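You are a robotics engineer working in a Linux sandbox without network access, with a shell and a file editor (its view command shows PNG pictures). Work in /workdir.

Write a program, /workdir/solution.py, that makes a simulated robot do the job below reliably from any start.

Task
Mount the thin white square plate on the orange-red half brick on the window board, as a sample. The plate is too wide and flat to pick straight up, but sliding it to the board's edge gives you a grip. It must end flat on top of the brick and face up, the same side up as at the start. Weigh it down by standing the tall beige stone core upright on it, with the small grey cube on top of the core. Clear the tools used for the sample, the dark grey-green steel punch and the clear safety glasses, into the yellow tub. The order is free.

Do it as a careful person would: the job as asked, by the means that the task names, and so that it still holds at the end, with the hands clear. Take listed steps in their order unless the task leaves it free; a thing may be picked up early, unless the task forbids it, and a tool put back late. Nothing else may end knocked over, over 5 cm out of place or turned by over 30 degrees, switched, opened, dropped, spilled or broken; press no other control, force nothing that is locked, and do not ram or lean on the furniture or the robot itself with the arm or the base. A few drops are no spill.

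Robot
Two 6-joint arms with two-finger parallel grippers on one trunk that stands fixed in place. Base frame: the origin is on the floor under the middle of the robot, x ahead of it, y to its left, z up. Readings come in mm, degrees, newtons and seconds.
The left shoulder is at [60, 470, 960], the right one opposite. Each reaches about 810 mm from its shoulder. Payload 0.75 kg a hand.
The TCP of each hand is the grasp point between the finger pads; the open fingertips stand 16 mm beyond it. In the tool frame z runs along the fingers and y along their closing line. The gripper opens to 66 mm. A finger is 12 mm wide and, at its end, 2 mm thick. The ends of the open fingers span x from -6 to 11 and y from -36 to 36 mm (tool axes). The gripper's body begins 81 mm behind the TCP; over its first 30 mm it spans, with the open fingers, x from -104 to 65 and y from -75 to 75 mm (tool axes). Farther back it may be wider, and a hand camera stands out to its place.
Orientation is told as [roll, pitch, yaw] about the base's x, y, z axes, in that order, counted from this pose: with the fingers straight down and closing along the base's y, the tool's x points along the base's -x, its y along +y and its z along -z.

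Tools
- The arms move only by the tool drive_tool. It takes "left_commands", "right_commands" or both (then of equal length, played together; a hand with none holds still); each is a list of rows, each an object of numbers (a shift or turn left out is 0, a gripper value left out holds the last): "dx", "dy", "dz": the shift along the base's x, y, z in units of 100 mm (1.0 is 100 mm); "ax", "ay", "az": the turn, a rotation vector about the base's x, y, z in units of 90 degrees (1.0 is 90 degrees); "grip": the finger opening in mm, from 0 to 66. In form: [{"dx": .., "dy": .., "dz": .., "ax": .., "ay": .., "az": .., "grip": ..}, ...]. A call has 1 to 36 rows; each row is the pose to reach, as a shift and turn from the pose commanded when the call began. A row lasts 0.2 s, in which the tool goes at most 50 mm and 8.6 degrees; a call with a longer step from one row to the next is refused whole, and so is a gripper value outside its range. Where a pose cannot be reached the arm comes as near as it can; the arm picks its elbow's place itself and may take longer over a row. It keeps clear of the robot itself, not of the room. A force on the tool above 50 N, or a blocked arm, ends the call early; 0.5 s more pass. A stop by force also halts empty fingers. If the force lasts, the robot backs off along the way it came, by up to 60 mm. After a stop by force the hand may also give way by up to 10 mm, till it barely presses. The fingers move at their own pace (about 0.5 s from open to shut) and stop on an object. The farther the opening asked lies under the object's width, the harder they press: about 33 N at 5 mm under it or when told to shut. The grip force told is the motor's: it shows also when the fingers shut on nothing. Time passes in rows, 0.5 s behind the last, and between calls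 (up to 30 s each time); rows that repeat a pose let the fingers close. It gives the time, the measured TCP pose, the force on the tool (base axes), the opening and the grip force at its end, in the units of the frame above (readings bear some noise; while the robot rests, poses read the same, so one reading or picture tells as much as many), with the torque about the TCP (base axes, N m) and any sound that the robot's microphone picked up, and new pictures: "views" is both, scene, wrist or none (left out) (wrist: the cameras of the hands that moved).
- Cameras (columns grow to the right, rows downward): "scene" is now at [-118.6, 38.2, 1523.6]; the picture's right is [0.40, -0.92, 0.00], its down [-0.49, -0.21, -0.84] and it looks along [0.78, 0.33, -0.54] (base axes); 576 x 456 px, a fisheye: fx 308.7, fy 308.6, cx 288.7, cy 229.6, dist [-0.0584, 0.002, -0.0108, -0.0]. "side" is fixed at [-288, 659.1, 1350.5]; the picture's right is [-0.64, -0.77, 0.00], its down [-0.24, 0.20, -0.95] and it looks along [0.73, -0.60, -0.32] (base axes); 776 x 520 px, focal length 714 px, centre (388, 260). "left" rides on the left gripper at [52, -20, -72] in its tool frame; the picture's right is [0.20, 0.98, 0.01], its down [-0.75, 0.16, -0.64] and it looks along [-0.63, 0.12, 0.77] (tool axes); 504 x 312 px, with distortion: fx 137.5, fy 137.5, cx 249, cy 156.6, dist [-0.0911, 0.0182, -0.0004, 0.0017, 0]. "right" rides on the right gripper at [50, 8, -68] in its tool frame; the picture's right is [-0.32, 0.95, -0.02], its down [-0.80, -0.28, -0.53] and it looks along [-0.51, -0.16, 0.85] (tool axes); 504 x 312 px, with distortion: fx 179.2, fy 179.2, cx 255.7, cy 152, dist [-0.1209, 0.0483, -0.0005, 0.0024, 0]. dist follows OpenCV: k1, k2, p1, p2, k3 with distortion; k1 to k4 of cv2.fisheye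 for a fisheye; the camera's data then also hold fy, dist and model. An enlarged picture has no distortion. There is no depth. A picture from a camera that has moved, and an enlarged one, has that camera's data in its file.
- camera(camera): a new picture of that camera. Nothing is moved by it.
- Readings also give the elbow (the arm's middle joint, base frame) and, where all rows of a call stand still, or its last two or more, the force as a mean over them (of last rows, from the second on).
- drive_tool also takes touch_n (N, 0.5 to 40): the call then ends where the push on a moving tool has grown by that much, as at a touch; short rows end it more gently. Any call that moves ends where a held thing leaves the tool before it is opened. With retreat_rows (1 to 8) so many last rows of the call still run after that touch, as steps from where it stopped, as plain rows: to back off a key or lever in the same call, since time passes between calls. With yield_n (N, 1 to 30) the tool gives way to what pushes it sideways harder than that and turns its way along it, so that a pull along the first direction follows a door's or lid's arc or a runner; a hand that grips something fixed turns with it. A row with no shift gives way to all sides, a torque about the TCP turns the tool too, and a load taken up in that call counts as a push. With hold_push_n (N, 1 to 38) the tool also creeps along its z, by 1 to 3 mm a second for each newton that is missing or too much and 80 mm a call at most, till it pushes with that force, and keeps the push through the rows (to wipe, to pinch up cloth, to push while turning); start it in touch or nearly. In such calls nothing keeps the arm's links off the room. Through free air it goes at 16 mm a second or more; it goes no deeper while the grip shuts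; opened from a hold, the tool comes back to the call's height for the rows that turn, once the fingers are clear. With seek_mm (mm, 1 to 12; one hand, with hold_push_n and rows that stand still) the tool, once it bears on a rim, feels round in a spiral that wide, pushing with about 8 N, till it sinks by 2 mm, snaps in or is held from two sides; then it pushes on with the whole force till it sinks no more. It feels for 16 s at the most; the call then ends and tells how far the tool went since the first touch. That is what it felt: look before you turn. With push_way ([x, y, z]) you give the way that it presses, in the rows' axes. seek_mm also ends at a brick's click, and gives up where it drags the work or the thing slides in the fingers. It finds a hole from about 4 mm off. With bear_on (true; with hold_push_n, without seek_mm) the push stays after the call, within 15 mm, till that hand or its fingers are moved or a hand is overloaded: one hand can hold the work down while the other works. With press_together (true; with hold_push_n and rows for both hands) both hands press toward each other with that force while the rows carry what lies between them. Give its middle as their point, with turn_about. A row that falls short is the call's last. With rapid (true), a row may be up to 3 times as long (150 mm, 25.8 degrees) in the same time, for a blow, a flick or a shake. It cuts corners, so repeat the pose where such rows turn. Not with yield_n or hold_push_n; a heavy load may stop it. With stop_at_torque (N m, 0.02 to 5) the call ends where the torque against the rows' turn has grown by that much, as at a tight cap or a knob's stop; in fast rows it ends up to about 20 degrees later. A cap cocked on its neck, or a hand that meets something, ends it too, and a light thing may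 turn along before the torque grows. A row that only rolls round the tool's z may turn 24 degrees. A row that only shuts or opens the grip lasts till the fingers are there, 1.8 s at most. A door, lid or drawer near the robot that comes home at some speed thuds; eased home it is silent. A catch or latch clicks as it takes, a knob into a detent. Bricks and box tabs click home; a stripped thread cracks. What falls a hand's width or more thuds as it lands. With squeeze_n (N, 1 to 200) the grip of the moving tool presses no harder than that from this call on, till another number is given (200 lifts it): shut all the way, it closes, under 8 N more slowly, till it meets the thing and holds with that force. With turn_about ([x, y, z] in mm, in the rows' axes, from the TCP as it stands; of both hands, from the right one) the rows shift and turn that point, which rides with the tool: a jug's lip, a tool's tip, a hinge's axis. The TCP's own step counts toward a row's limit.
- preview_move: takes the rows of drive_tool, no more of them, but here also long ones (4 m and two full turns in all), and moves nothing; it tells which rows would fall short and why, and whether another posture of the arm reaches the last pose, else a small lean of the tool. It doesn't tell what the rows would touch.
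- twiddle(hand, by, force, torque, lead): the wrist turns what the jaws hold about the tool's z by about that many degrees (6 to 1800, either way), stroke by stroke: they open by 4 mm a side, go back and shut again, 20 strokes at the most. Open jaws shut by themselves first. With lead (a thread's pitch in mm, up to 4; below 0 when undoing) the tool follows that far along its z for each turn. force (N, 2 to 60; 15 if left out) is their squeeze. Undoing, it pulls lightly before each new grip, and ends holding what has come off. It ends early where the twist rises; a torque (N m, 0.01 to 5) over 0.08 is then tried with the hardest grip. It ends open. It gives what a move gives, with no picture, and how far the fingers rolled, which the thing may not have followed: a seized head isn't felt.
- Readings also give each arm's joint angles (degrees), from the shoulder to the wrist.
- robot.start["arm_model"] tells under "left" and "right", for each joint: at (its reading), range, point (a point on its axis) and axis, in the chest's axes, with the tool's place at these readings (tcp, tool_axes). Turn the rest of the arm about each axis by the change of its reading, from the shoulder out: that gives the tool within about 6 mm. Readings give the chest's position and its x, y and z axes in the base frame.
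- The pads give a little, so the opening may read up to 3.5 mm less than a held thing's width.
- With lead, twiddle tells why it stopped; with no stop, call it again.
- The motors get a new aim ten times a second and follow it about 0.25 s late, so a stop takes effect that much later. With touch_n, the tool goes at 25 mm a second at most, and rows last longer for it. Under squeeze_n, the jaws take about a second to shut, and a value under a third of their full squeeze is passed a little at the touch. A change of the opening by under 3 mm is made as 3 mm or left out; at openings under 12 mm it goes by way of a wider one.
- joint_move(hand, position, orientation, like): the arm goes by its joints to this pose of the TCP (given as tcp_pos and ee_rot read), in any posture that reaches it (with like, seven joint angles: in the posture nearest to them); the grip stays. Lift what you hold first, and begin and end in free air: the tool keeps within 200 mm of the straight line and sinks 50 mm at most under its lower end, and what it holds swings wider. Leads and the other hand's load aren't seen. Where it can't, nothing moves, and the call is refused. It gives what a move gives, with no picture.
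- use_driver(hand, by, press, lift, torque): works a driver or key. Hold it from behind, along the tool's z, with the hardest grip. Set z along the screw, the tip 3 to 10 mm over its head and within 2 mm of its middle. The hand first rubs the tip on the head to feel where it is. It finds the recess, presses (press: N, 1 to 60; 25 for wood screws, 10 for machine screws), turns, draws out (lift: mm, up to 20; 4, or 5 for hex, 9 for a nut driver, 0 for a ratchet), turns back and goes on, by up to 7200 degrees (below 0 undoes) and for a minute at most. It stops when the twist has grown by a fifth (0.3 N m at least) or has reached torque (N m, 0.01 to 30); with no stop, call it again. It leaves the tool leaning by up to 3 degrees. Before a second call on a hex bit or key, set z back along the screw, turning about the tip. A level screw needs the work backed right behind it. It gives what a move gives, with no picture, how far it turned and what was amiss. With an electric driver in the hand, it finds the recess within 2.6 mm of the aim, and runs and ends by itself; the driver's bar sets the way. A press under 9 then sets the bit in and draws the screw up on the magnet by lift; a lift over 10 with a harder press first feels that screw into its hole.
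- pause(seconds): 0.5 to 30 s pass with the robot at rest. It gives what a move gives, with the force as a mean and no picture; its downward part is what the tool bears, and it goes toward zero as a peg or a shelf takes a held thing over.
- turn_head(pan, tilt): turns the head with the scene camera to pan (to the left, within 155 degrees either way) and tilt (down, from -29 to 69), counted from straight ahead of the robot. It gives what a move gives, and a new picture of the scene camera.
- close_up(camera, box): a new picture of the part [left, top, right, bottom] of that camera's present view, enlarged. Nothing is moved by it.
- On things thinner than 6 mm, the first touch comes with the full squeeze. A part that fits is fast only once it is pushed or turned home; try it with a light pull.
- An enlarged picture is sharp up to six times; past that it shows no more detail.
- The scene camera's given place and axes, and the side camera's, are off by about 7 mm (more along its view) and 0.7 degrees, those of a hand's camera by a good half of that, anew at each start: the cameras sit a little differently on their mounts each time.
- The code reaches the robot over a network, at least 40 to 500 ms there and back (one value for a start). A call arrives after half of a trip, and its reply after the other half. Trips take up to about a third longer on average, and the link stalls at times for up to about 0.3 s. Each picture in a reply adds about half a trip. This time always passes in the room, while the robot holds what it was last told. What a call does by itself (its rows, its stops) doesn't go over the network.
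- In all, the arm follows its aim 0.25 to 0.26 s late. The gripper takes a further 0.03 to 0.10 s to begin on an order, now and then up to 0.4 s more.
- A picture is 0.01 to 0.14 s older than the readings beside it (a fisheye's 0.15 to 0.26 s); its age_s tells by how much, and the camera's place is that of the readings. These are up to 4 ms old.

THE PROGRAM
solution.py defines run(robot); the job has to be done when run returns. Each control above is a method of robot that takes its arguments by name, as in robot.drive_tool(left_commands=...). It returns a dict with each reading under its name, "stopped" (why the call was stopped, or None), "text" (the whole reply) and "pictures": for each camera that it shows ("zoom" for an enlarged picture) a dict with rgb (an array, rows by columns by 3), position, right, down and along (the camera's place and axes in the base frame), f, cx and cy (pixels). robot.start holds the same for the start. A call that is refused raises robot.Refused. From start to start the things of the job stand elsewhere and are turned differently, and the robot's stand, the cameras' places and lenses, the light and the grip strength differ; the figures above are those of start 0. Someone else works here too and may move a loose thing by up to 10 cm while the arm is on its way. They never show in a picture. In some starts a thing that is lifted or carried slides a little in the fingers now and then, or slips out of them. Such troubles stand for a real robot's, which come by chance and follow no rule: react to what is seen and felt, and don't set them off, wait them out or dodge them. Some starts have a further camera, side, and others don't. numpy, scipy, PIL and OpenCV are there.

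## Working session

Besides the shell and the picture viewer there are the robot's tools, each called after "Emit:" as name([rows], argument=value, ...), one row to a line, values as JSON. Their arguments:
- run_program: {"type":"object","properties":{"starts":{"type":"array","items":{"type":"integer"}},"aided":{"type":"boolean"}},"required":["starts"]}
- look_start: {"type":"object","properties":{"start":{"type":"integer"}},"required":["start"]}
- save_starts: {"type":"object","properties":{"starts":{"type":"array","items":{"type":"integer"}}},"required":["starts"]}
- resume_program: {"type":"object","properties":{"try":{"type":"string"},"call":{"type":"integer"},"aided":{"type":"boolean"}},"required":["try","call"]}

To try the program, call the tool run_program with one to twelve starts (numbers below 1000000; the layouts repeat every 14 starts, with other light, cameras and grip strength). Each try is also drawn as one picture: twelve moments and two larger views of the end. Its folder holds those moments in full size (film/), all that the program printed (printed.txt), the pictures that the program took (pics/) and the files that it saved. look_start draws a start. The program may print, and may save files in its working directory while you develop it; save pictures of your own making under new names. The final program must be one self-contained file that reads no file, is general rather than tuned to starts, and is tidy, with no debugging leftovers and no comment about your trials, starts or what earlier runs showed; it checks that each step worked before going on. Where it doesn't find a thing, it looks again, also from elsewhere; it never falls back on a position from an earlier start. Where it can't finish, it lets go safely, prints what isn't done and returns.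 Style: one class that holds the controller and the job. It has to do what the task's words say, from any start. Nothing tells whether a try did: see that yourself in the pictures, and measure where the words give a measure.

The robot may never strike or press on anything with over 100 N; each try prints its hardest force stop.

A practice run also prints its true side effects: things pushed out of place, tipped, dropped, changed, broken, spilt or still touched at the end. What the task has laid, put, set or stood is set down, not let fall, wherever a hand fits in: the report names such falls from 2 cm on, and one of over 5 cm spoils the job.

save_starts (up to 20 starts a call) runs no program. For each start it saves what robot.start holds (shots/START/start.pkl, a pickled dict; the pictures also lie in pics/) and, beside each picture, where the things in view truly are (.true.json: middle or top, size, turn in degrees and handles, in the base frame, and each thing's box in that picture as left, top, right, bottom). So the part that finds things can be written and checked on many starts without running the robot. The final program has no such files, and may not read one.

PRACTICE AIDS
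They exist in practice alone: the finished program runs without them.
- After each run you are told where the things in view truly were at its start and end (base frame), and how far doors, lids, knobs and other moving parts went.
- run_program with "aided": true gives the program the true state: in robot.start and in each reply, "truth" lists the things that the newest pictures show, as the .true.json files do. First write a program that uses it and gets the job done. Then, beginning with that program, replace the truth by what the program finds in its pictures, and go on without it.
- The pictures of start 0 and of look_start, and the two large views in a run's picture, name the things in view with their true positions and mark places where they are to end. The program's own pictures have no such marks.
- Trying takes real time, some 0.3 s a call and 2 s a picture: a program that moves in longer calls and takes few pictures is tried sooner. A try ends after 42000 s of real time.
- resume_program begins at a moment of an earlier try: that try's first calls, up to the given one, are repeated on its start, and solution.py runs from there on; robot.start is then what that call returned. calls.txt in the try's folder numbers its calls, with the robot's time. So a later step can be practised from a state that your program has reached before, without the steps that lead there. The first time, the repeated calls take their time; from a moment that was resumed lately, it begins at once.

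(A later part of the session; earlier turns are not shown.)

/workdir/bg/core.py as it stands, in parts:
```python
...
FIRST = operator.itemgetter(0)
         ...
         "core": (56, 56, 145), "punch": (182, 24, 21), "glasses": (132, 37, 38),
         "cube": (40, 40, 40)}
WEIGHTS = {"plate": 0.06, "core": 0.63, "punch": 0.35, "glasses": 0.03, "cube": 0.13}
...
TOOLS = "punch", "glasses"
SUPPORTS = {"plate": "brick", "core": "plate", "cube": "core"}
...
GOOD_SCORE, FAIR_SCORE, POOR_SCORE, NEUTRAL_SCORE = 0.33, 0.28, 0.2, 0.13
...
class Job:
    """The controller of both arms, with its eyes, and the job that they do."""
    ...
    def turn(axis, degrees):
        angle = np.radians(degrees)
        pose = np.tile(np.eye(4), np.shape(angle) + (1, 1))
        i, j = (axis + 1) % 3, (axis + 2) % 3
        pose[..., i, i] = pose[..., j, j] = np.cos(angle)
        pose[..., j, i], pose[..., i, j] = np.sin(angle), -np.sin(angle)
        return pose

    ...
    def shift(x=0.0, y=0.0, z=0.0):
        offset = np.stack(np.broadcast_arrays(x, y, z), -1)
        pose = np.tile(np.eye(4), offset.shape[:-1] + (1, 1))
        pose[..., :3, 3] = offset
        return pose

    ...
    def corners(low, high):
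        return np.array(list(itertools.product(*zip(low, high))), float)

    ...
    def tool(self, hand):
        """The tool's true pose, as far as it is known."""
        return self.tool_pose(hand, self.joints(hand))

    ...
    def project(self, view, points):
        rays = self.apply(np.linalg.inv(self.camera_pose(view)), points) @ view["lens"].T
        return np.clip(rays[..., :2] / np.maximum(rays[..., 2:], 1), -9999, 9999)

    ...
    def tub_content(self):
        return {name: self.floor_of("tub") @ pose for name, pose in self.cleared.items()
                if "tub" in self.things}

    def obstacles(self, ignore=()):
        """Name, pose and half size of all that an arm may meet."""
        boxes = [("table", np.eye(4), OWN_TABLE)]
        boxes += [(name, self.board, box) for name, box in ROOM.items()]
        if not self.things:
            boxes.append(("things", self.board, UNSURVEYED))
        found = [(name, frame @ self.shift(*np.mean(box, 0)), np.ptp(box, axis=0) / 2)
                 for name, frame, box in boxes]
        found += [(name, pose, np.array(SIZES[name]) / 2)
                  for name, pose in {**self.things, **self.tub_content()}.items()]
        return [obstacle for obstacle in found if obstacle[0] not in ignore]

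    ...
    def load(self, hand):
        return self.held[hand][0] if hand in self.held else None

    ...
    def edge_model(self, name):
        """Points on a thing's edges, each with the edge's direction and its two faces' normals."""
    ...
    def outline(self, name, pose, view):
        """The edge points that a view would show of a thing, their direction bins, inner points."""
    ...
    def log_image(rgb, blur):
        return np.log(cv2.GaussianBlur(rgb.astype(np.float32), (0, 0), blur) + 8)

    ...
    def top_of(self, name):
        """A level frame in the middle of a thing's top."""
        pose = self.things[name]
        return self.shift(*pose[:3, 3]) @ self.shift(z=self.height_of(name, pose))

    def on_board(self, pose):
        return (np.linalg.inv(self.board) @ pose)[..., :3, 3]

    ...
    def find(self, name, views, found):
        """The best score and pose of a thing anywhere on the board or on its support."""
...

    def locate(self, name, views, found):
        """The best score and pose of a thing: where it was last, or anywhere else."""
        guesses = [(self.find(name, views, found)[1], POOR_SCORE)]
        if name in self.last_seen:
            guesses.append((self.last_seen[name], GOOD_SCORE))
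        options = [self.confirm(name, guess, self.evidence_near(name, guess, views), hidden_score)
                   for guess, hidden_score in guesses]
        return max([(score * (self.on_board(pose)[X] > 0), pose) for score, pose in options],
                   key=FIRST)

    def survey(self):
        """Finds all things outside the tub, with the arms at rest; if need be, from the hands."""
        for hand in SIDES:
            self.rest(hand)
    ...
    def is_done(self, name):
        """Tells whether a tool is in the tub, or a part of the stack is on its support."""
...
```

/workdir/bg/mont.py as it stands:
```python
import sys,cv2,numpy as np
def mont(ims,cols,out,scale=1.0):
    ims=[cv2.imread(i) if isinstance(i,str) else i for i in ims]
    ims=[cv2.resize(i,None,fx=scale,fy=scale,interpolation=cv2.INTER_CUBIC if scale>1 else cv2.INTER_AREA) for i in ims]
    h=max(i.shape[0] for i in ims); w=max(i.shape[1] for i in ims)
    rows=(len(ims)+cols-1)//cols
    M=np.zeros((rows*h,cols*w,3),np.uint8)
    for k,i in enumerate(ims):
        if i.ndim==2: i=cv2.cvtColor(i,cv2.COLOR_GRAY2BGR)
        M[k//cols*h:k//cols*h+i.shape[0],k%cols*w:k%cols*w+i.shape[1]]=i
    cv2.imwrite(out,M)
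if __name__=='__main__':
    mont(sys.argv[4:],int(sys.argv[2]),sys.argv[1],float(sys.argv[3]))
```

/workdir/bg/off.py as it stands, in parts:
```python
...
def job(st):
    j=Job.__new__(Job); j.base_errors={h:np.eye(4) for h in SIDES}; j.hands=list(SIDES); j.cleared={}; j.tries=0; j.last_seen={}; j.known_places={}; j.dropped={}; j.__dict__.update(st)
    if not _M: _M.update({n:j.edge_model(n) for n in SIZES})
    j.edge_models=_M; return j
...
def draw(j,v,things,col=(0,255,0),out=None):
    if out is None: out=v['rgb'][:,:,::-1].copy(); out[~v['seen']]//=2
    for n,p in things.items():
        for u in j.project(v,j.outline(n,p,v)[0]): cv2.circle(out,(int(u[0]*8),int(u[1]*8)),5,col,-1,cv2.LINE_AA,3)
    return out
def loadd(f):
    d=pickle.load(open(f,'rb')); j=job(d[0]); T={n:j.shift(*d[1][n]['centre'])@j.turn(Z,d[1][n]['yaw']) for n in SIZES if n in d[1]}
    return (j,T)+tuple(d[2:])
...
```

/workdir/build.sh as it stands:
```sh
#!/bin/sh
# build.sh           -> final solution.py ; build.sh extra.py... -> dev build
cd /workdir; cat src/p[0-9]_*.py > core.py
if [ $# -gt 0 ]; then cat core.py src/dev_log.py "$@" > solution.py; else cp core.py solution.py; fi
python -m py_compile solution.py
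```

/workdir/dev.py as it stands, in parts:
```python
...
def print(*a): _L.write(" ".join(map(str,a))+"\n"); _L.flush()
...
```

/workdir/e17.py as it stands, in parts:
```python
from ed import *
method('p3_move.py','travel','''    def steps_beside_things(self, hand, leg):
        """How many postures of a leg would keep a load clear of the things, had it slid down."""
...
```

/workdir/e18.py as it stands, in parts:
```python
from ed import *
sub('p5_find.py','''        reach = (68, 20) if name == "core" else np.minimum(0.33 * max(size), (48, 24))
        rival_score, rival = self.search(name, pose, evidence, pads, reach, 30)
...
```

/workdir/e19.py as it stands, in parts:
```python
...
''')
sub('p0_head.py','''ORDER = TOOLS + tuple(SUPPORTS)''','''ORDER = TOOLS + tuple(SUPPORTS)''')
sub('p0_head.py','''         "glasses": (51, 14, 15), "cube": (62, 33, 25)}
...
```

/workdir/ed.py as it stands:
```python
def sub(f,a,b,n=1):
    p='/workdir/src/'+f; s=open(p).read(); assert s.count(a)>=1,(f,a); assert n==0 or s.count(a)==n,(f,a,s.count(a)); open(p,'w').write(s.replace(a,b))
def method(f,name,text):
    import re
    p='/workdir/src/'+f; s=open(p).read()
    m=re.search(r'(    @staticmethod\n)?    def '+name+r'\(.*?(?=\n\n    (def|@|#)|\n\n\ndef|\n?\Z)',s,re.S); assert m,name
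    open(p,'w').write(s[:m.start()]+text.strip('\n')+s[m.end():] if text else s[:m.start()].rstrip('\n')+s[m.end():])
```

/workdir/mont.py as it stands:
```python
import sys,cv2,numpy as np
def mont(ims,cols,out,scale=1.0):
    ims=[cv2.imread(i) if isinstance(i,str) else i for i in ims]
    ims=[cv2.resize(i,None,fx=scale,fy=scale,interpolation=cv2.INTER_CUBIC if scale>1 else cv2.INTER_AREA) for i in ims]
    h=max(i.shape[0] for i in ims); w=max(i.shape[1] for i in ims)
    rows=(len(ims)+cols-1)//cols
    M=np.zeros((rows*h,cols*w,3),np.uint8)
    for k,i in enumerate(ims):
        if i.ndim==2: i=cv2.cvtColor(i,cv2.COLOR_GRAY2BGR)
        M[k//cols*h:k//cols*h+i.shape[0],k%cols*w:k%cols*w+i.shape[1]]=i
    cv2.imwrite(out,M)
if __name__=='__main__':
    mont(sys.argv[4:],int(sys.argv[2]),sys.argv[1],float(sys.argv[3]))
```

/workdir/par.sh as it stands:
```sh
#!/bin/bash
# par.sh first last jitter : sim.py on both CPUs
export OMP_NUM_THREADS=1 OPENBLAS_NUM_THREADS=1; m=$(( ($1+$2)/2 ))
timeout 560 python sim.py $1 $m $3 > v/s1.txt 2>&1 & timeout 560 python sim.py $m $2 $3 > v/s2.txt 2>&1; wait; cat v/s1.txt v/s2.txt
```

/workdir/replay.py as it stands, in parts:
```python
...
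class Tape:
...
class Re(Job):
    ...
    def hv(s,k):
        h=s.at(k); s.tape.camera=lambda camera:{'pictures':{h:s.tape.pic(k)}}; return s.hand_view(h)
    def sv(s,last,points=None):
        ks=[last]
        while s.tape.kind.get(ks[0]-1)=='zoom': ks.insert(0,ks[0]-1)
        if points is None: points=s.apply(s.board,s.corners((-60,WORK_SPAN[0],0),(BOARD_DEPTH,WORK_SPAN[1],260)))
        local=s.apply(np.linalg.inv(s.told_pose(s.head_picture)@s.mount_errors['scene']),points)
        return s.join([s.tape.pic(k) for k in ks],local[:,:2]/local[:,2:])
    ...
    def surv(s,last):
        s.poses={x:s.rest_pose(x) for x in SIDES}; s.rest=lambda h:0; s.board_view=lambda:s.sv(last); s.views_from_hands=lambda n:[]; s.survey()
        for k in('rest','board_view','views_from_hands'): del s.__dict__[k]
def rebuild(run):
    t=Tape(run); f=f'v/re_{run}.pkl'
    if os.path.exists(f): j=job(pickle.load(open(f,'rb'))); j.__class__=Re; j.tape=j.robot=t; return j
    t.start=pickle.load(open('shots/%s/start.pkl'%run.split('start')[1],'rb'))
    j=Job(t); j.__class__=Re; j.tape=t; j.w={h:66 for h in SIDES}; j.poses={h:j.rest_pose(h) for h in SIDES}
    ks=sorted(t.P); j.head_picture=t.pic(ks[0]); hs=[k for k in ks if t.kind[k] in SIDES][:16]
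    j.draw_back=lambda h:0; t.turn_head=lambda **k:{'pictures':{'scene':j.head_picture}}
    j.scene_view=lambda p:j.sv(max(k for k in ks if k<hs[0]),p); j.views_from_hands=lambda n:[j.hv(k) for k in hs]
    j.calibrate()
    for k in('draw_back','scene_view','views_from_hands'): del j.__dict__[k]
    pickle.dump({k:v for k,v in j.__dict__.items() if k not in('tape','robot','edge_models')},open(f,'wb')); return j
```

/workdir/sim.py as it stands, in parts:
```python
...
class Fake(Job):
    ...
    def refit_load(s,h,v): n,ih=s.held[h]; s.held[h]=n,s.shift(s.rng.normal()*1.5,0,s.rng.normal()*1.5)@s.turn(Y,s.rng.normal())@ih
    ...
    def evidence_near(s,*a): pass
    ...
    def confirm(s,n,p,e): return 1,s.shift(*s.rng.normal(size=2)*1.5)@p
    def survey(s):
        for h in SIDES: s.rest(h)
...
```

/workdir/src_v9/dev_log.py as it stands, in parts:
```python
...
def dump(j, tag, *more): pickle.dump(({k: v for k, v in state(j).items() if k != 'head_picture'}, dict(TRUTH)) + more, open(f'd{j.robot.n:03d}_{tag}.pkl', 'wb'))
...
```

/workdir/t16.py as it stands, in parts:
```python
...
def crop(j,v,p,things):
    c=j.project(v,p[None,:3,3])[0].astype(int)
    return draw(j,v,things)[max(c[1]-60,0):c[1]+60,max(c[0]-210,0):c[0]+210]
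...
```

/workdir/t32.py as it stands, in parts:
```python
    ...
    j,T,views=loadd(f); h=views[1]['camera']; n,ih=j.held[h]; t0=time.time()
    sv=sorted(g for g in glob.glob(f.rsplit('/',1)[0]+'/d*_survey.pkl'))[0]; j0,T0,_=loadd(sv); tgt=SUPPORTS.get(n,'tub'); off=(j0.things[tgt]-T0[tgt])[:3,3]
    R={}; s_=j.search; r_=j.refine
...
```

```bash
cd /workdir; cat > t51.py <<'E'
from replay import *
if not os.path.exists('v/s70219.pkl'):
    j=rebuild('037_start70219'); K=j.tape.kind; S=[k for k in K if K[k]=='zoom' and k+1 not in K]
    j.surv(S[1]); j.things['plate']=j.top_of('brick')@j.shift(z=4.5); j.things['core']=j.top_of('plate')@j.shift(z=72.5)
    for n in TOOLS: j.things.pop(n,None)
    j.cleared={n:j.shift(z=60)@j.turn(Y,90) for n in TOOLS}; j.surv(336)
    pickle.dump({k:v for k,v in j.__dict__.items() if k not in('tape','robot','edge_models')},open('v/s70219.pkl','wb'))
j=job(pickle.load(open('v/s70219.pkl','rb'))); j.__class__=Re; j.tape=j.robot=Tape('037_start70219')
print({n:j.on_board(p).round() for n,p in j.things.items()})
true=j.top_of('core')@j.shift(-7,10,20)@j.turn(Z,39); del j.things['cube']; ims=[]
for k in (371,392):
    v=j.sv(k); e=j.evidence_near('cube',true,[v]); s,p=j.confirm('cube',true,e); fs,fp=j.find('cube',[v],j.things)
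    edge,b,inner=j.outline('cube',p,v); u=j.project(v,inner).round().astype(int); w=j.project(v,edge).round().astype(int)
    im=j.log_image(v['rgb'],1.5)-j.board_colours['scene']; t=im[u[:,1],u[:,0]].mean(0)
    print(k,'true %.2f'%s,(p-true)[:3,3],'find %.2f'%fs,(fp-true)[:3,3],'col %.2f edge %.2f'%(e[0][1][-1][u[:,1],u[:,0]].mean(),e[0][1][b,w[:,1],w[:,0]].mean()),'tones %.3f %.3f %.2f'%(t[0]-t[1],t[2]-t[1],t[1]))
c=u.mean(0).astype(int); crop=lambda a:cv2.resize(np.pad(a,((99,99),(99,99),(0,0)))[c[1]+21:c[1]+177,c[0]+21:c[0]+177],None,fx=2,fy=2)
ims=[crop(v['rgb'][:,:,::-1]),crop(draw(j,v,{'cube':p,'core':j.things['core']}))]
for k in (373,376,382,385):
    h=j.hv(k); print(k,j.on_board(j.tool(h['camera'])),'%.2f'%j.confirm('cube',p,j.evidence_near('cube',p,[h]),0)[0]); a=draw(j,h,{'cube':p}); ims.append(cv2.resize(a,(260,312)))
cv2.imwrite('v/t.png',np.hstack(ims))
E
python t51.py; grep -n "def views_from_hands" -A32 src/p4_calib.py
```

```text
{'tub': array([138., 700.,  65.]), 'brick': array([ 46., 208.,  31.]), 'plate': array([ 49., 207.,  66.]), 'core': array([ 44., 216., 144.]), 'cube': array([175., 455.,  20.])}
371 true 0.34 [ 3.1 -0.5  0. ] find 0.30 [ 2.6 -0.4  0. ] col 0.73 edge 0.42 tones -0.023 0.088 0.25
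392 true 0.34 [ 2.2 -0.2  0. ] find 0.30 [ 2.6 -0.4  0. ] col 0.74 edge 0.42 tones -0.020 0.087 0.23
373 [ 27.4 361.9 167.3] -0.00
376 [ 29.  425.4 156. ] -0.00
382 [ -3.8 325.5 248.7] 0.04
385 [ 23.2 316.5 245.6] 0.03
108:    def views_from_hands(self, count):
109-        """So many views of the board from each hand in turn."""
110-        views = []
111-        for hand in self.hands:
112-            for pose in self.outlooks(hand, count):
113-                self.travel(hand, pose)
114-                views.append(self.hand_view(hand))
115-            self.rest(hand)
116-        return views
117-
118-    def calibrate(self):
119-        """Finds the board, and the true places of cameras and hands from their views of it."""
120-        for hand in SIDES:
121-            self.draw_back(hand)
122-        self.reading = self.robot.turn_head(pan=10, tilt=48)
123-        self.head_picture = self.reading["pictures"]["scene"]
124-        scene = self.scene_view(self.corners(*SPACE_AHEAD))
125-        self.find_board(scene)
126-        views = self.views_from_hands(8)
127-        for reach in (50, 10, 6):
128-            matches = [self.match_grain(view, scene, reach) for view in views]
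129-            matches = [match for match in matches if match]
130-            if len(matches) < 5:
131-                raise self.Setback("the hands' cameras don't make out the board")
132-            self.adjust(scene, matches)
133-            self.find_board(scene)
134-        for camera in {"scene"} | {view["camera"] for view in views}:
135-            plans = [self.board_plan(view) for view in views + [scene] if view["camera"] == camera]
136-            self.board_colours[camera] = np.median(
137-                np.vstack([self.log_image(plan, 1)[seen] for plan, seen in plans]), 0)
138-        matched = [view["camera"] for view, _, _ in matches]
139-        self.hands = [hand for hand in SIDES if matched.count(hand) > 2]
140-
```

View /workdir/v/t.png

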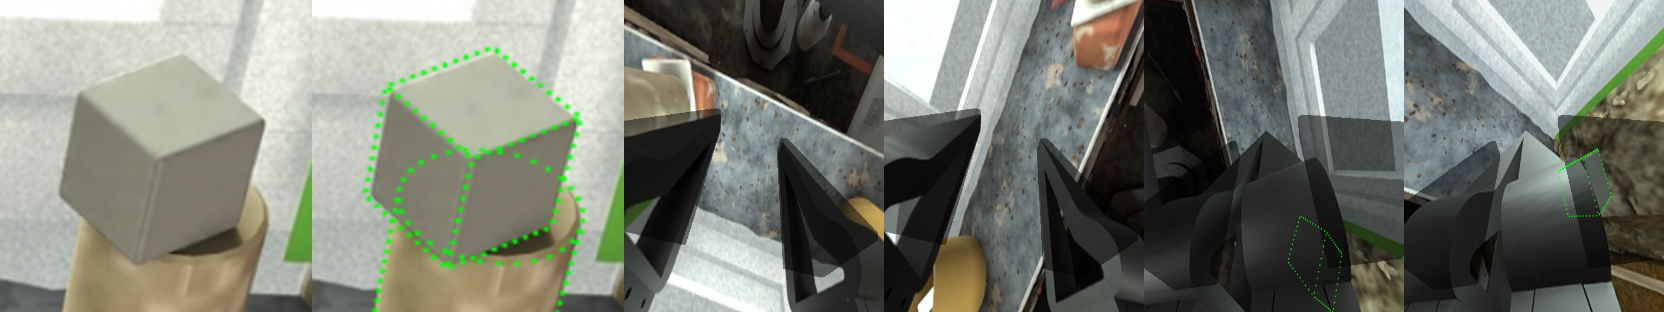

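```bash
cd /workdir; cat > t52.py <<'E'
from off import *
class J(Job):
    def read_pose(s,h): return Job.read_pose(s,h)
rows={}
for r in sorted(glob.glob('runs/02[456]_*')+['runs/035_start70200']):
    last={}
    for f in sorted(glob.glob(r+'/d*_held.pkl')):
        st=pickle.load(open(f,'rb'))[0]; h=list(st['held'])[0]; last[st['held'][h][0]]=f
    for n in sys.argv[1:]:
        if n not in last: continue
        j,T,views=loadd(last[n]); h=list(j.held)[0]; sup=SUPPORTS[n]
        if sup not in j.things: continue
        j.refit_load(h,views); p=j.tool(h)@j.held[h][1]
        s,q=j.confirm(n,p,j.evidence_near(n,p,views[:1]))
        s2,q2=j.confirm(n,q,j.evidence_near(n,p,views[:1]))
        es=(j.things[sup]-T[sup])[:2,3]; e0=(p-T[n])[:3,3]; e1=(q2-T[n])[:2,3]
        rows.setdefault(n,[]).append(np.r_[e0[:2]-es,e1-es,s2])
        print(r[5:8],r[14:],n,h[0],(e0[:2]-es).round(),'z%.0f'%e0[2],'->',(e1-es).round(),'%.2f'%s2,end=' | ')
for n,R in rows.items():
    R=np.array(R); print('\n',n,len(R),'mean',R.mean(0),'rms',np.sqrt((R[:,:2]**2).sum(1).mean()),np.sqrt((R[:,2:4]**2).sum(1).mean()),'max',np.hypot(*R[:,:2].T).max(),np.hypot(*R[:,2:4].T).max())
E
OMP_NUM_THREADS=1 python t52.py cube | sed 's/\. / /g; s/\.\]/]/g; s/  */ /g; s/cube //g'
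```

```text
024 29 l [2 1] z-0 -> [2 1] 0.36 | 024 30 l [ 4 -3] z-1 -> [-1 -0] 0.36 | 024 31 l [ 3 -3] z1 -> [1 1] 0.36 | 024 33 l [ 4 -3] z-2 -> [ 2 -1] 0.34 | 024 36 l [3 0] z-0 -> [-6 5] 0.34 | 024 37 l [ 5 -3] z2 -> [ 3 -2] 0.36 | 024 39 l [ 3 -5] z1 -> [2 0] 0.35 | 024 40 r [ 2 -3] z-5 -> [ 7 -3] 0.38 | 024 41 l [1 1] z3 -> [0 2] 0.32 | 025 28 l [ 7 -3] z-3 -> [-8 -4] 0.35 | 025 32 l [ 1 -4] z-3 -> [ 3 -2] 0.36 | 025 35 l [ 0 -2] z0 -> [-1 1] 0.36 | 025 38 l [ 2 -3] z1 -> [1 1] 0.37 | 025 42 l [ 4 -1] z3 -> [1 0] 0.37 | 025 43 r [ 5 -2] z0 -> [ 1 -3] 0.36 | 025 44 l [ 5 -5] z1 -> [-1 1] 0.36 | 025 45 l [ 4 -6] z1 -> [2 1] 0.35 | 025 47 l [ 4 -3] z1 -> [ 6 -6] 0.32 | 026 34 l [ 4 -1] z2 -> [ 7 -7] 0.36 | 026 43 l [ 4 -3] z-0 -> [2 0] 0.37 | 026 45 l [1 0] z2 -> [1 1] 0.34 | 026 46 l [ 5 -6] z0 -> [ 2 -2] 0.36 | 026 48 l [ 5 -7] z-1 -> [ 7 -8] 0.36 | 026 49 l [ 4 -2] z-1 -> [4 1] 0.36 | 026 50 l [ 2 -2] z-0 -> [-10 -14] 0.34 | 026 51 l [ 4 -4] z1 -> [10 -9] 0.33 | 026 52 l [ 3 -3] z1 -> [-12 -1] 0.35 | 026 53 l [ 6 -3] z1 -> [ 3 -0] 0.39 | 026 54 r [ 4 -1] z0 -> [ 4 -2] 0.36 | 026 55 l [ 2 -3] z-2 -> [4 1] 0.35 | 035 70200 l [ 4 -8] z-0 -> [-1 -1] 0.36 | 
 31 mean [ 3.5 -2.8 1.2 -1.5 0.4] rms 5.099040485781153 6.3543710918152145 max 8.854433620535904 17.69454916989595
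```

```bash
cd /workdir; cat > t53.py <<'E'
from off import *
def model(bevel,size):
    class V(Job):
        def convex_parts(s,n):
            slabs=size/2-bevel*(1-np.eye(3)); return [np.vstack([s.corners(-x,x) for x in slabs])]
    return V.__new__(V).edge_model('cube')
H=[];S=[]
for r in sorted(glob.glob('runs/02[456]_*')+['runs/035_start70200']):
    fs=[f for f in sorted(glob.glob(r+'/d*_held.pkl'))[-1:] if list(pickle.load(open(f,'rb'))[0]['held'].values())[0][0]=='cube']
    H+=fs; sv=sorted(glob.glob(r+'/d*_survey.pkl')); S+=[(sv[0],sv[-1])] if fs else []
VS=[(0,40),(0,39),(0,38.4),(1,40),(1.6,40),(2.2,40)]; M=[model(*v) for v in VS]
if sys.argv[1]=='h':
    R=[]
    for f in H:
        j,T,views=loadd(f); h=list(j.held)[0]; h0=j.held[h]; row=[]
        if 'core' not in j.things: continue
        es=(j.things['core']-T['core'])[:3,3]; row.append((j.tool(h)@h0[1]-T['cube'])[:3,3]-es)
        for m in M:
            j.edge_models=dict(j.edge_models,cube=m); j.held[h]=h0; j.refit_load(h,views); row.append((j.tool(h)@j.held[h][1]-T['cube'])[:3,3]-es)
        R.append(row)
    R=np.array(R)
    for v,r in zip(['no refit']+VS,R.swapaxes(0,1)): print(v,'mean',r.mean(0),'rms %.1f max %.1f'%(np.sqrt((r[:,:2]**2).sum(1).mean()),np.hypot(*r[:,:2].T).max()))
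else:
  for k in (0,1):
    R=[]
    for f in S:
        j,T,views=loadd(f[k]); row=[]
        if 'cube' not in j.things: continue
        p=j.things['cube']; e=j.evidence_near('cube',p,views); es=(j.things['core']-T['core'])[:2,3]
        for m in M:
            j.edge_models=dict(j.edge_models,cube=m); s,q=j.confirm('cube',p,e); row.append(np.r_[100*s,(q-T['cube'])[:2,3]-es])
        R.append(row)
    for v,r in zip(VS,np.array(R).swapaxes(0,1)): print(('board','top')[k],v,'mean',r.mean(0),'min %.0f'%r[:,0].min())
E
export OMP_NUM_THREADS=1; python t53.py h > v/a1.txt & python t53.py s > v/a2.txt; wait; cat v/a1.txt v/a2.txt
```

```text
no refit mean [ 3.3 -2.9  0.5] rms 5.7 max 11.5
(0, 40) mean [ 3.5 -2.8 -0. ] rms 5.1 max 8.9
(0, 39) mean [ 2.6 -1.6  0.1] rms 4.2 max 10.8
(0, 38.4) mean [ 2.3 -1.3 -0.3] rms 4.0 max 10.5
(1, 40) mean [ 2.8 -1.8 -0.2] rms 4.3 max 8.9
(1.6, 40) mean [ 2.6 -1.7 -0.3] rms 4.2 max 10.1
(2.2, 40) mean [ 2.5 -1.4 -0.7] rms 4.0 max 9.5
board (0, 40) mean [47.8  1.8 -0.8] min 40
board (0, 39) mean [51.3  2.2 -0.6] min 43
board (0, 38.4) mean [52.1  2.5 -0.7] min 43
board (1, 40) mean [53.   2.4 -0.5] min 43
board (1.6, 40) mean [55.2  2.4 -0.6] min 43
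board (2.2, 40) mean [55.8  2.6 -0.5] min 41
top (0, 40) mean [40.6 -0.6 -0.8] min 31
top (0, 39) mean [47.  -0.1 -0.9] min 37
top (0, 38.4) mean [47.3  0.2 -1.1] min 37
top (1, 40) mean [49.6 -0.2 -1. ] min 30
top (1.6, 40) mean [51.4 -0.1 -1.1] min 31
top (2.2, 40) mean [50.  -0.5 -1.1] min 32
```

```bash
cd /workdir && cp -r src src_v10 && cat > e20.py <<'E'
from ed import *
sub('p0_head.py','"cube": (40, 40, 40)}','"cube": (39, 39, 39)}')
method('p5_find.py','locate','''
    def locate(self, name, views, found):
        """The best score and pose of a thing. It counts for more if it is where it was last."""
        guesses = [(self.find(name, views, found)[1], POOR_SCORE)]
        if name in self.last_seen:
            guesses.append((self.last_seen[name], GOOD_SCORE))
        options = [self.confirm(name, guess, self.evidence_near(name, guess, views), hidden_score)
                   for guess, hidden_score in guesses]
        score, pose = max([(score * (self.on_board(pose)[X] > 0), pose) for score, pose in options],
                          key=FIRST)
        stayed = any(np.linalg.norm((pose - last)[:3, 3]) < 15 for last, _ in guesses[1:])
        return 1.15 * score if stayed else score, pose
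''')
sub('p3_move.py','''        """Name, pose and half size of all that an arm may meet."""''','''        """Name, pose and half size of all that an arm may meet, things out of sight included."""''')
sub('p3_move.py','''{**self.things, **self.tub_content()}.items()]''','''{**self.last_seen, **self.things, **self.tub_content()}.items()]''')
E
PYTHONPATH=/workdir python e20.py && cat src/p[0-9]_*.py > core.py && awk 'length>100' core.py; grep -n "last_seen" core.py | cut -c1-130
cat > t54.py <<'E'
from off import *
F=[]
for k,r in enumerate(sorted(glob.glob('runs/02[456]_*'))):
    sv=sorted(glob.glob(r+'/d*_survey.pkl')); F+=[sv[k%len(sv)]]+([sv[-1]] if k%3==0 else [])
n=bad=0; low=1; false=0
for f in F[int(sys.argv[1])::2]:
    j,T,views=loadd(f); old=j.things; j.things={}; asked=[]
    j.rest=lambda h:0; j.board_view=lambda:views[0]; j.views_from_hands=lambda c:asked.append(1) or []
    j.survey(); n+=1
    d={k:round(float(np.linalg.norm((j.things[k]-old[k])[:3,3])),1) for k in old if k in j.things}
    if set(old)!=set(j.things) or max(d.values())>2.5 or asked: bad+=1; print(f,set(old)^set(j.things),{k:v for k,v in d.items() if v>2.5},'hands' if asked else '',flush=True)
    if 'cube' in j.things and j.on_board(j.things['cube'])[2]<30:
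        j.last_seen.pop('core',None); hid={k:v for k,v in j.things.items()}; s,p=j.find('cube',views,hid); false=max(false,s)
print(n,'surveys',bad,'differ; best false cube %.2f'%false)
E
pkill -STOP -f "sim.py"; export OMP_NUM_THREADS=1; timeout 560 python t54.py 0 > v/a1.txt & timeout 560 python t54.py 1 > v/a2.txt; wait; cat v/a1.txt v/a2.txt; pkill -CONT -f "sim.py"
```

```text
123:        self.last_seen = {}
376:                  for name, pose in {**self.last_seen, **self.things, **self.tub_content()}.items()]
1040:        support = {**self.last_seen, **found}.get(SUPPORTS.get(name))
1087:        if name in self.last_seen:
1088:            guesses.append((self.last_seen[name], GOOD_SCORE))
1100:        self.last_seen.update(self.things)
1567:        self.last_seen.pop(name, None)
runs/024_start29/d056_survey.pkl set() {'cube': 3.6} 
runs/024_start36/d210_survey.pkl {'brick'} {'plate': 80.1} hands
runs/024_start39/d324_survey.pkl {'brick'} {'plate': 80.0, 'core': 113.5} hands
runs/024_start40/d324_survey.pkl {'brick'} {'plate': 83.0, 'core': 120.8} hands
runs/025_start34/d421_survey.pkl set() {'plate': 8.4} hands
runs/025_start42/d307_survey.pkl {'brick'} {'plate': 86.2} hands
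runs/025_start43/d276_survey.pkl {'brick'} {'plate': 90.0} hands
runs/025_start45/d674_survey.pkl {'brick'} {'plate': 101.8, 'core': 85.5, 'cube': 321.2} hands
runs/026_start49/d298_survey.pkl set() {'brick': 13.0} hands
runs/026_start52/d227_survey.pkl {'brick'} {'cube': 2.7} hands
22 surveys 10 differ; best false cube 0.33
runs/024_start29/d346_survey.pkl set() {'core': 4.6, 'cube': 15.6} hands
runs/024_start33/d347_survey.pkl {'cube', 'brick'} {'plate': 77.3, 'core': 157.1} hands
runs/024_start37/d252_survey.pkl {'brick'} {'plate': 86.5} hands
runs/024_start39/d382_survey.pkl {'brick'} {'plate': 80.0, 'core': 208.4, 'cube': 289.5} hands
runs/024_start41/d345_survey.pkl {'plate', 'brick'} {'core': 92.4} hands
runs/025_start32/d189_survey.pkl set() {'core': 4.2} 
runs/025_start34/d484_survey.pkl set() {'plate': 8.4, 'cube': 2.9} hands
runs/025_start38/d306_survey.pkl {'plate', 'brick'} {'core': 96.1} hands
runs/025_start42/d380_survey.pkl {'brick'} {'plate': 114.9, 'core': 81.7, 'cube': 320.8} hands
runs/025_start45/d696_survey.pkl {'cube', 'brick'} {'plate': 101.8, 'core': 86.3} hands
runs/026_start43/d339_survey.pkl set() {'core': 3.3} 
runs/026_start48/d335_survey.pkl set() {} hands
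runs/026_start50/d308_survey.pkl {'brick'} {} hands
runs/026_start51/d374_survey.pkl set() {'core': 3.2, 'cube': 12.6} hands
runs/026_start53/d308_survey.pkl {'brick'} {} hands
runs/026_start54/d382_survey.pkl {'brick'} {} hands
21 surveys 16 differ; best false cube 0.30
```

```bash
cd /workdir && cat > t54.py <<'E'
import sys
if sys.argv[1]=='old': import solution_037; sys.modules['core']=solution_037
from off import *
F=[]
for k,r in enumerate(sorted(glob.glob('runs/02[456]_*'))):
    sv=sorted(glob.glob(r+'/d*_survey.pkl')); F+=[sv[k%len(sv)]] if k%3 else [sv[-1]]
n=bad=0; false=[]; true=[]
for f in F:
    j,T,views=loadd(f); old=j.things; asked=[]; rng=np.random.default_rng(1)
    j.things={k:j.shift(*rng.normal(size=2)*1.5)@p for k,p in old.items()}
    j.rest=lambda h:0; j.board_view=lambda:views[0]; j.views_from_hands=lambda c:asked.append(1) or []
    j.survey(); n+=1
    d={k:round(float(np.linalg.norm((j.things[k]-old[k])[:3,3])),1) for k in old if k in j.things}
    if set(old)!=set(j.things) or max(d.values())>2.5 or asked: bad+=1; print(f[5:-11],set(old)^set(j.things) or '',{k:v for k,v in d.items() if v>2.5},'hands' if asked else '',flush=True)
    if 'cube' in j.things and j.on_board(j.things['cube'])[2]<30:
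        true.append(j.confirm('cube',j.things['cube'],j.evidence_near('cube',j.things['cube'],views))[0])
        j.last_seen.pop('cube'); s,p=j.locate('cube',views,dict(j.things)); false.append((round(float(s),2),*j.on_board(p).round().astype(int).tolist()))
print(sys.argv[1],n,'surveys',bad,'differ; true cube min %.2f; false'%min(true),sorted(false)[-5:])
E
pkill -STOP -f "sim.py"; export OMP_NUM_THREADS=1; timeout 570 python t54.py old > v/a1.txt & timeout 570 python t54.py new > v/a2.txt; wait; cat v/a1.txt v/a2.txt; pkill -CONT -f "sim.py"
```

```text
024_start29/d346  {'core': 4.5} 
024_start33/d347  {} hands
024_start39/d382  {'core': 5.2} 
025_start34/d484  {} hands
025_start45/d696  {} hands
026_start48/d335  {'core': 3.5} 
026_start51/d374  {'core': 3.0} 
old 32 surveys 7 differ; true cube min 0.39; false [(0.25, 209, 839, 20), (0.26, 195, 828, 20), (0.28, 195, 828, 20), (0.35, 102, 274, 20), (0.38, 70, 169, 236)]
024_start29/d346  {'core': 4.5, 'cube': 15.8} 
024_start39/d382  {'core': 4.3} 
025_start34/d484  {'cube': 2.9} hands
025_start45/d696  {} hands
026_start43/d339  {'core': 3.5} 
026_start48/d335  {'core': 3.9} 
026_start51/d374  {'core': 3.0, 'cube': 12.5} 
026_start52/d227  {'cube': 2.7} 
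026_start54/d382  {'core': 4.2} 
new 32 surveys 9 differ; true cube min 0.42; false [(0.27, 137, 496, 20), (0.28, 193, 827, 20), (0.28, 195, 828, 20), (0.34, 103, 274, 20), (0.38, 68, 169, 235)]
```

```bash
cd /workdir && cat > t55.py <<'E'
from off import *
for f in('runs/024_start29/d346_survey.pkl','runs/026_start51/d374_survey.pkl'):
    j,T,views=loadd(f); old=j.things; rng=np.random.default_rng(1)
    j.things={k:j.shift(*rng.normal(size=2)*1.5)@p for k,p in old.items()}
    j.rest=lambda h:0; j.board_view=lambda:views[0]; j.views_from_hands=lambda c:[]; j.survey()
    for n in('plate','core','cube'): print(n,'old err',(old[n]-T[n])[:3,3],'new err',(j.things[n]-T[n])[:3,3],j.is_done(n))
E
python t55.py;  cat v/l1.txt v/l2.txt | awk '{print $3}' | sort | uniq -c; grep -h FAIL v/l1.txt v/l2.txt | cut -c1-300
```

```text
plate old err [ 4.2 -1.8  0. ] new err [ 4.8 -1.9  0. ] True
core old err [ 0.9 -2.3  0. ] new err [ 5.4 -3.1  0. ] True
cube old err [  1.3 -18.5   0.5] new err [ 2.5 -2.8  0. ] True
plate old err [-1.  -0.3  0.3] new err [-0.7 -0.2  0.3] True
core old err [-1.7  0.1  0.3] new err [ 1.3 -0.1  0.3] True
cube old err [ -4.8 -11.1  -0.2] new err [-0.   0.4 -0.7] True
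     50 OK
```

```bash
cd /workdir && pkill -STOP -f "sim.py 3[07]0"; ./par.sh 440 448 3 | cut -c1-30 | tr '\n' ';'; pkill -CONT -f "sim.py"; ./build.sh && cmp core.py solution.py && cp solution.py solution_038.py && wc -l solution.py && grep -n "open(\|pickle\|truth\|TODO" solution.py
```

```text
440 L3 OK 68s  | SLIDE | pun l;441 L14 OK 58s  moved tub | pu;442 L15 OK 24s  | pun l b108/l;443 L16 OK 63s  moved plate | ;444 L18 OK 50s  | pun l b91/l3;445 L19 OK 47s  moved punch | ;446 L21 OK 45s  | pun l b-71/l;447 L25 OK 55s  moved cube | p;1797 solution.py
```

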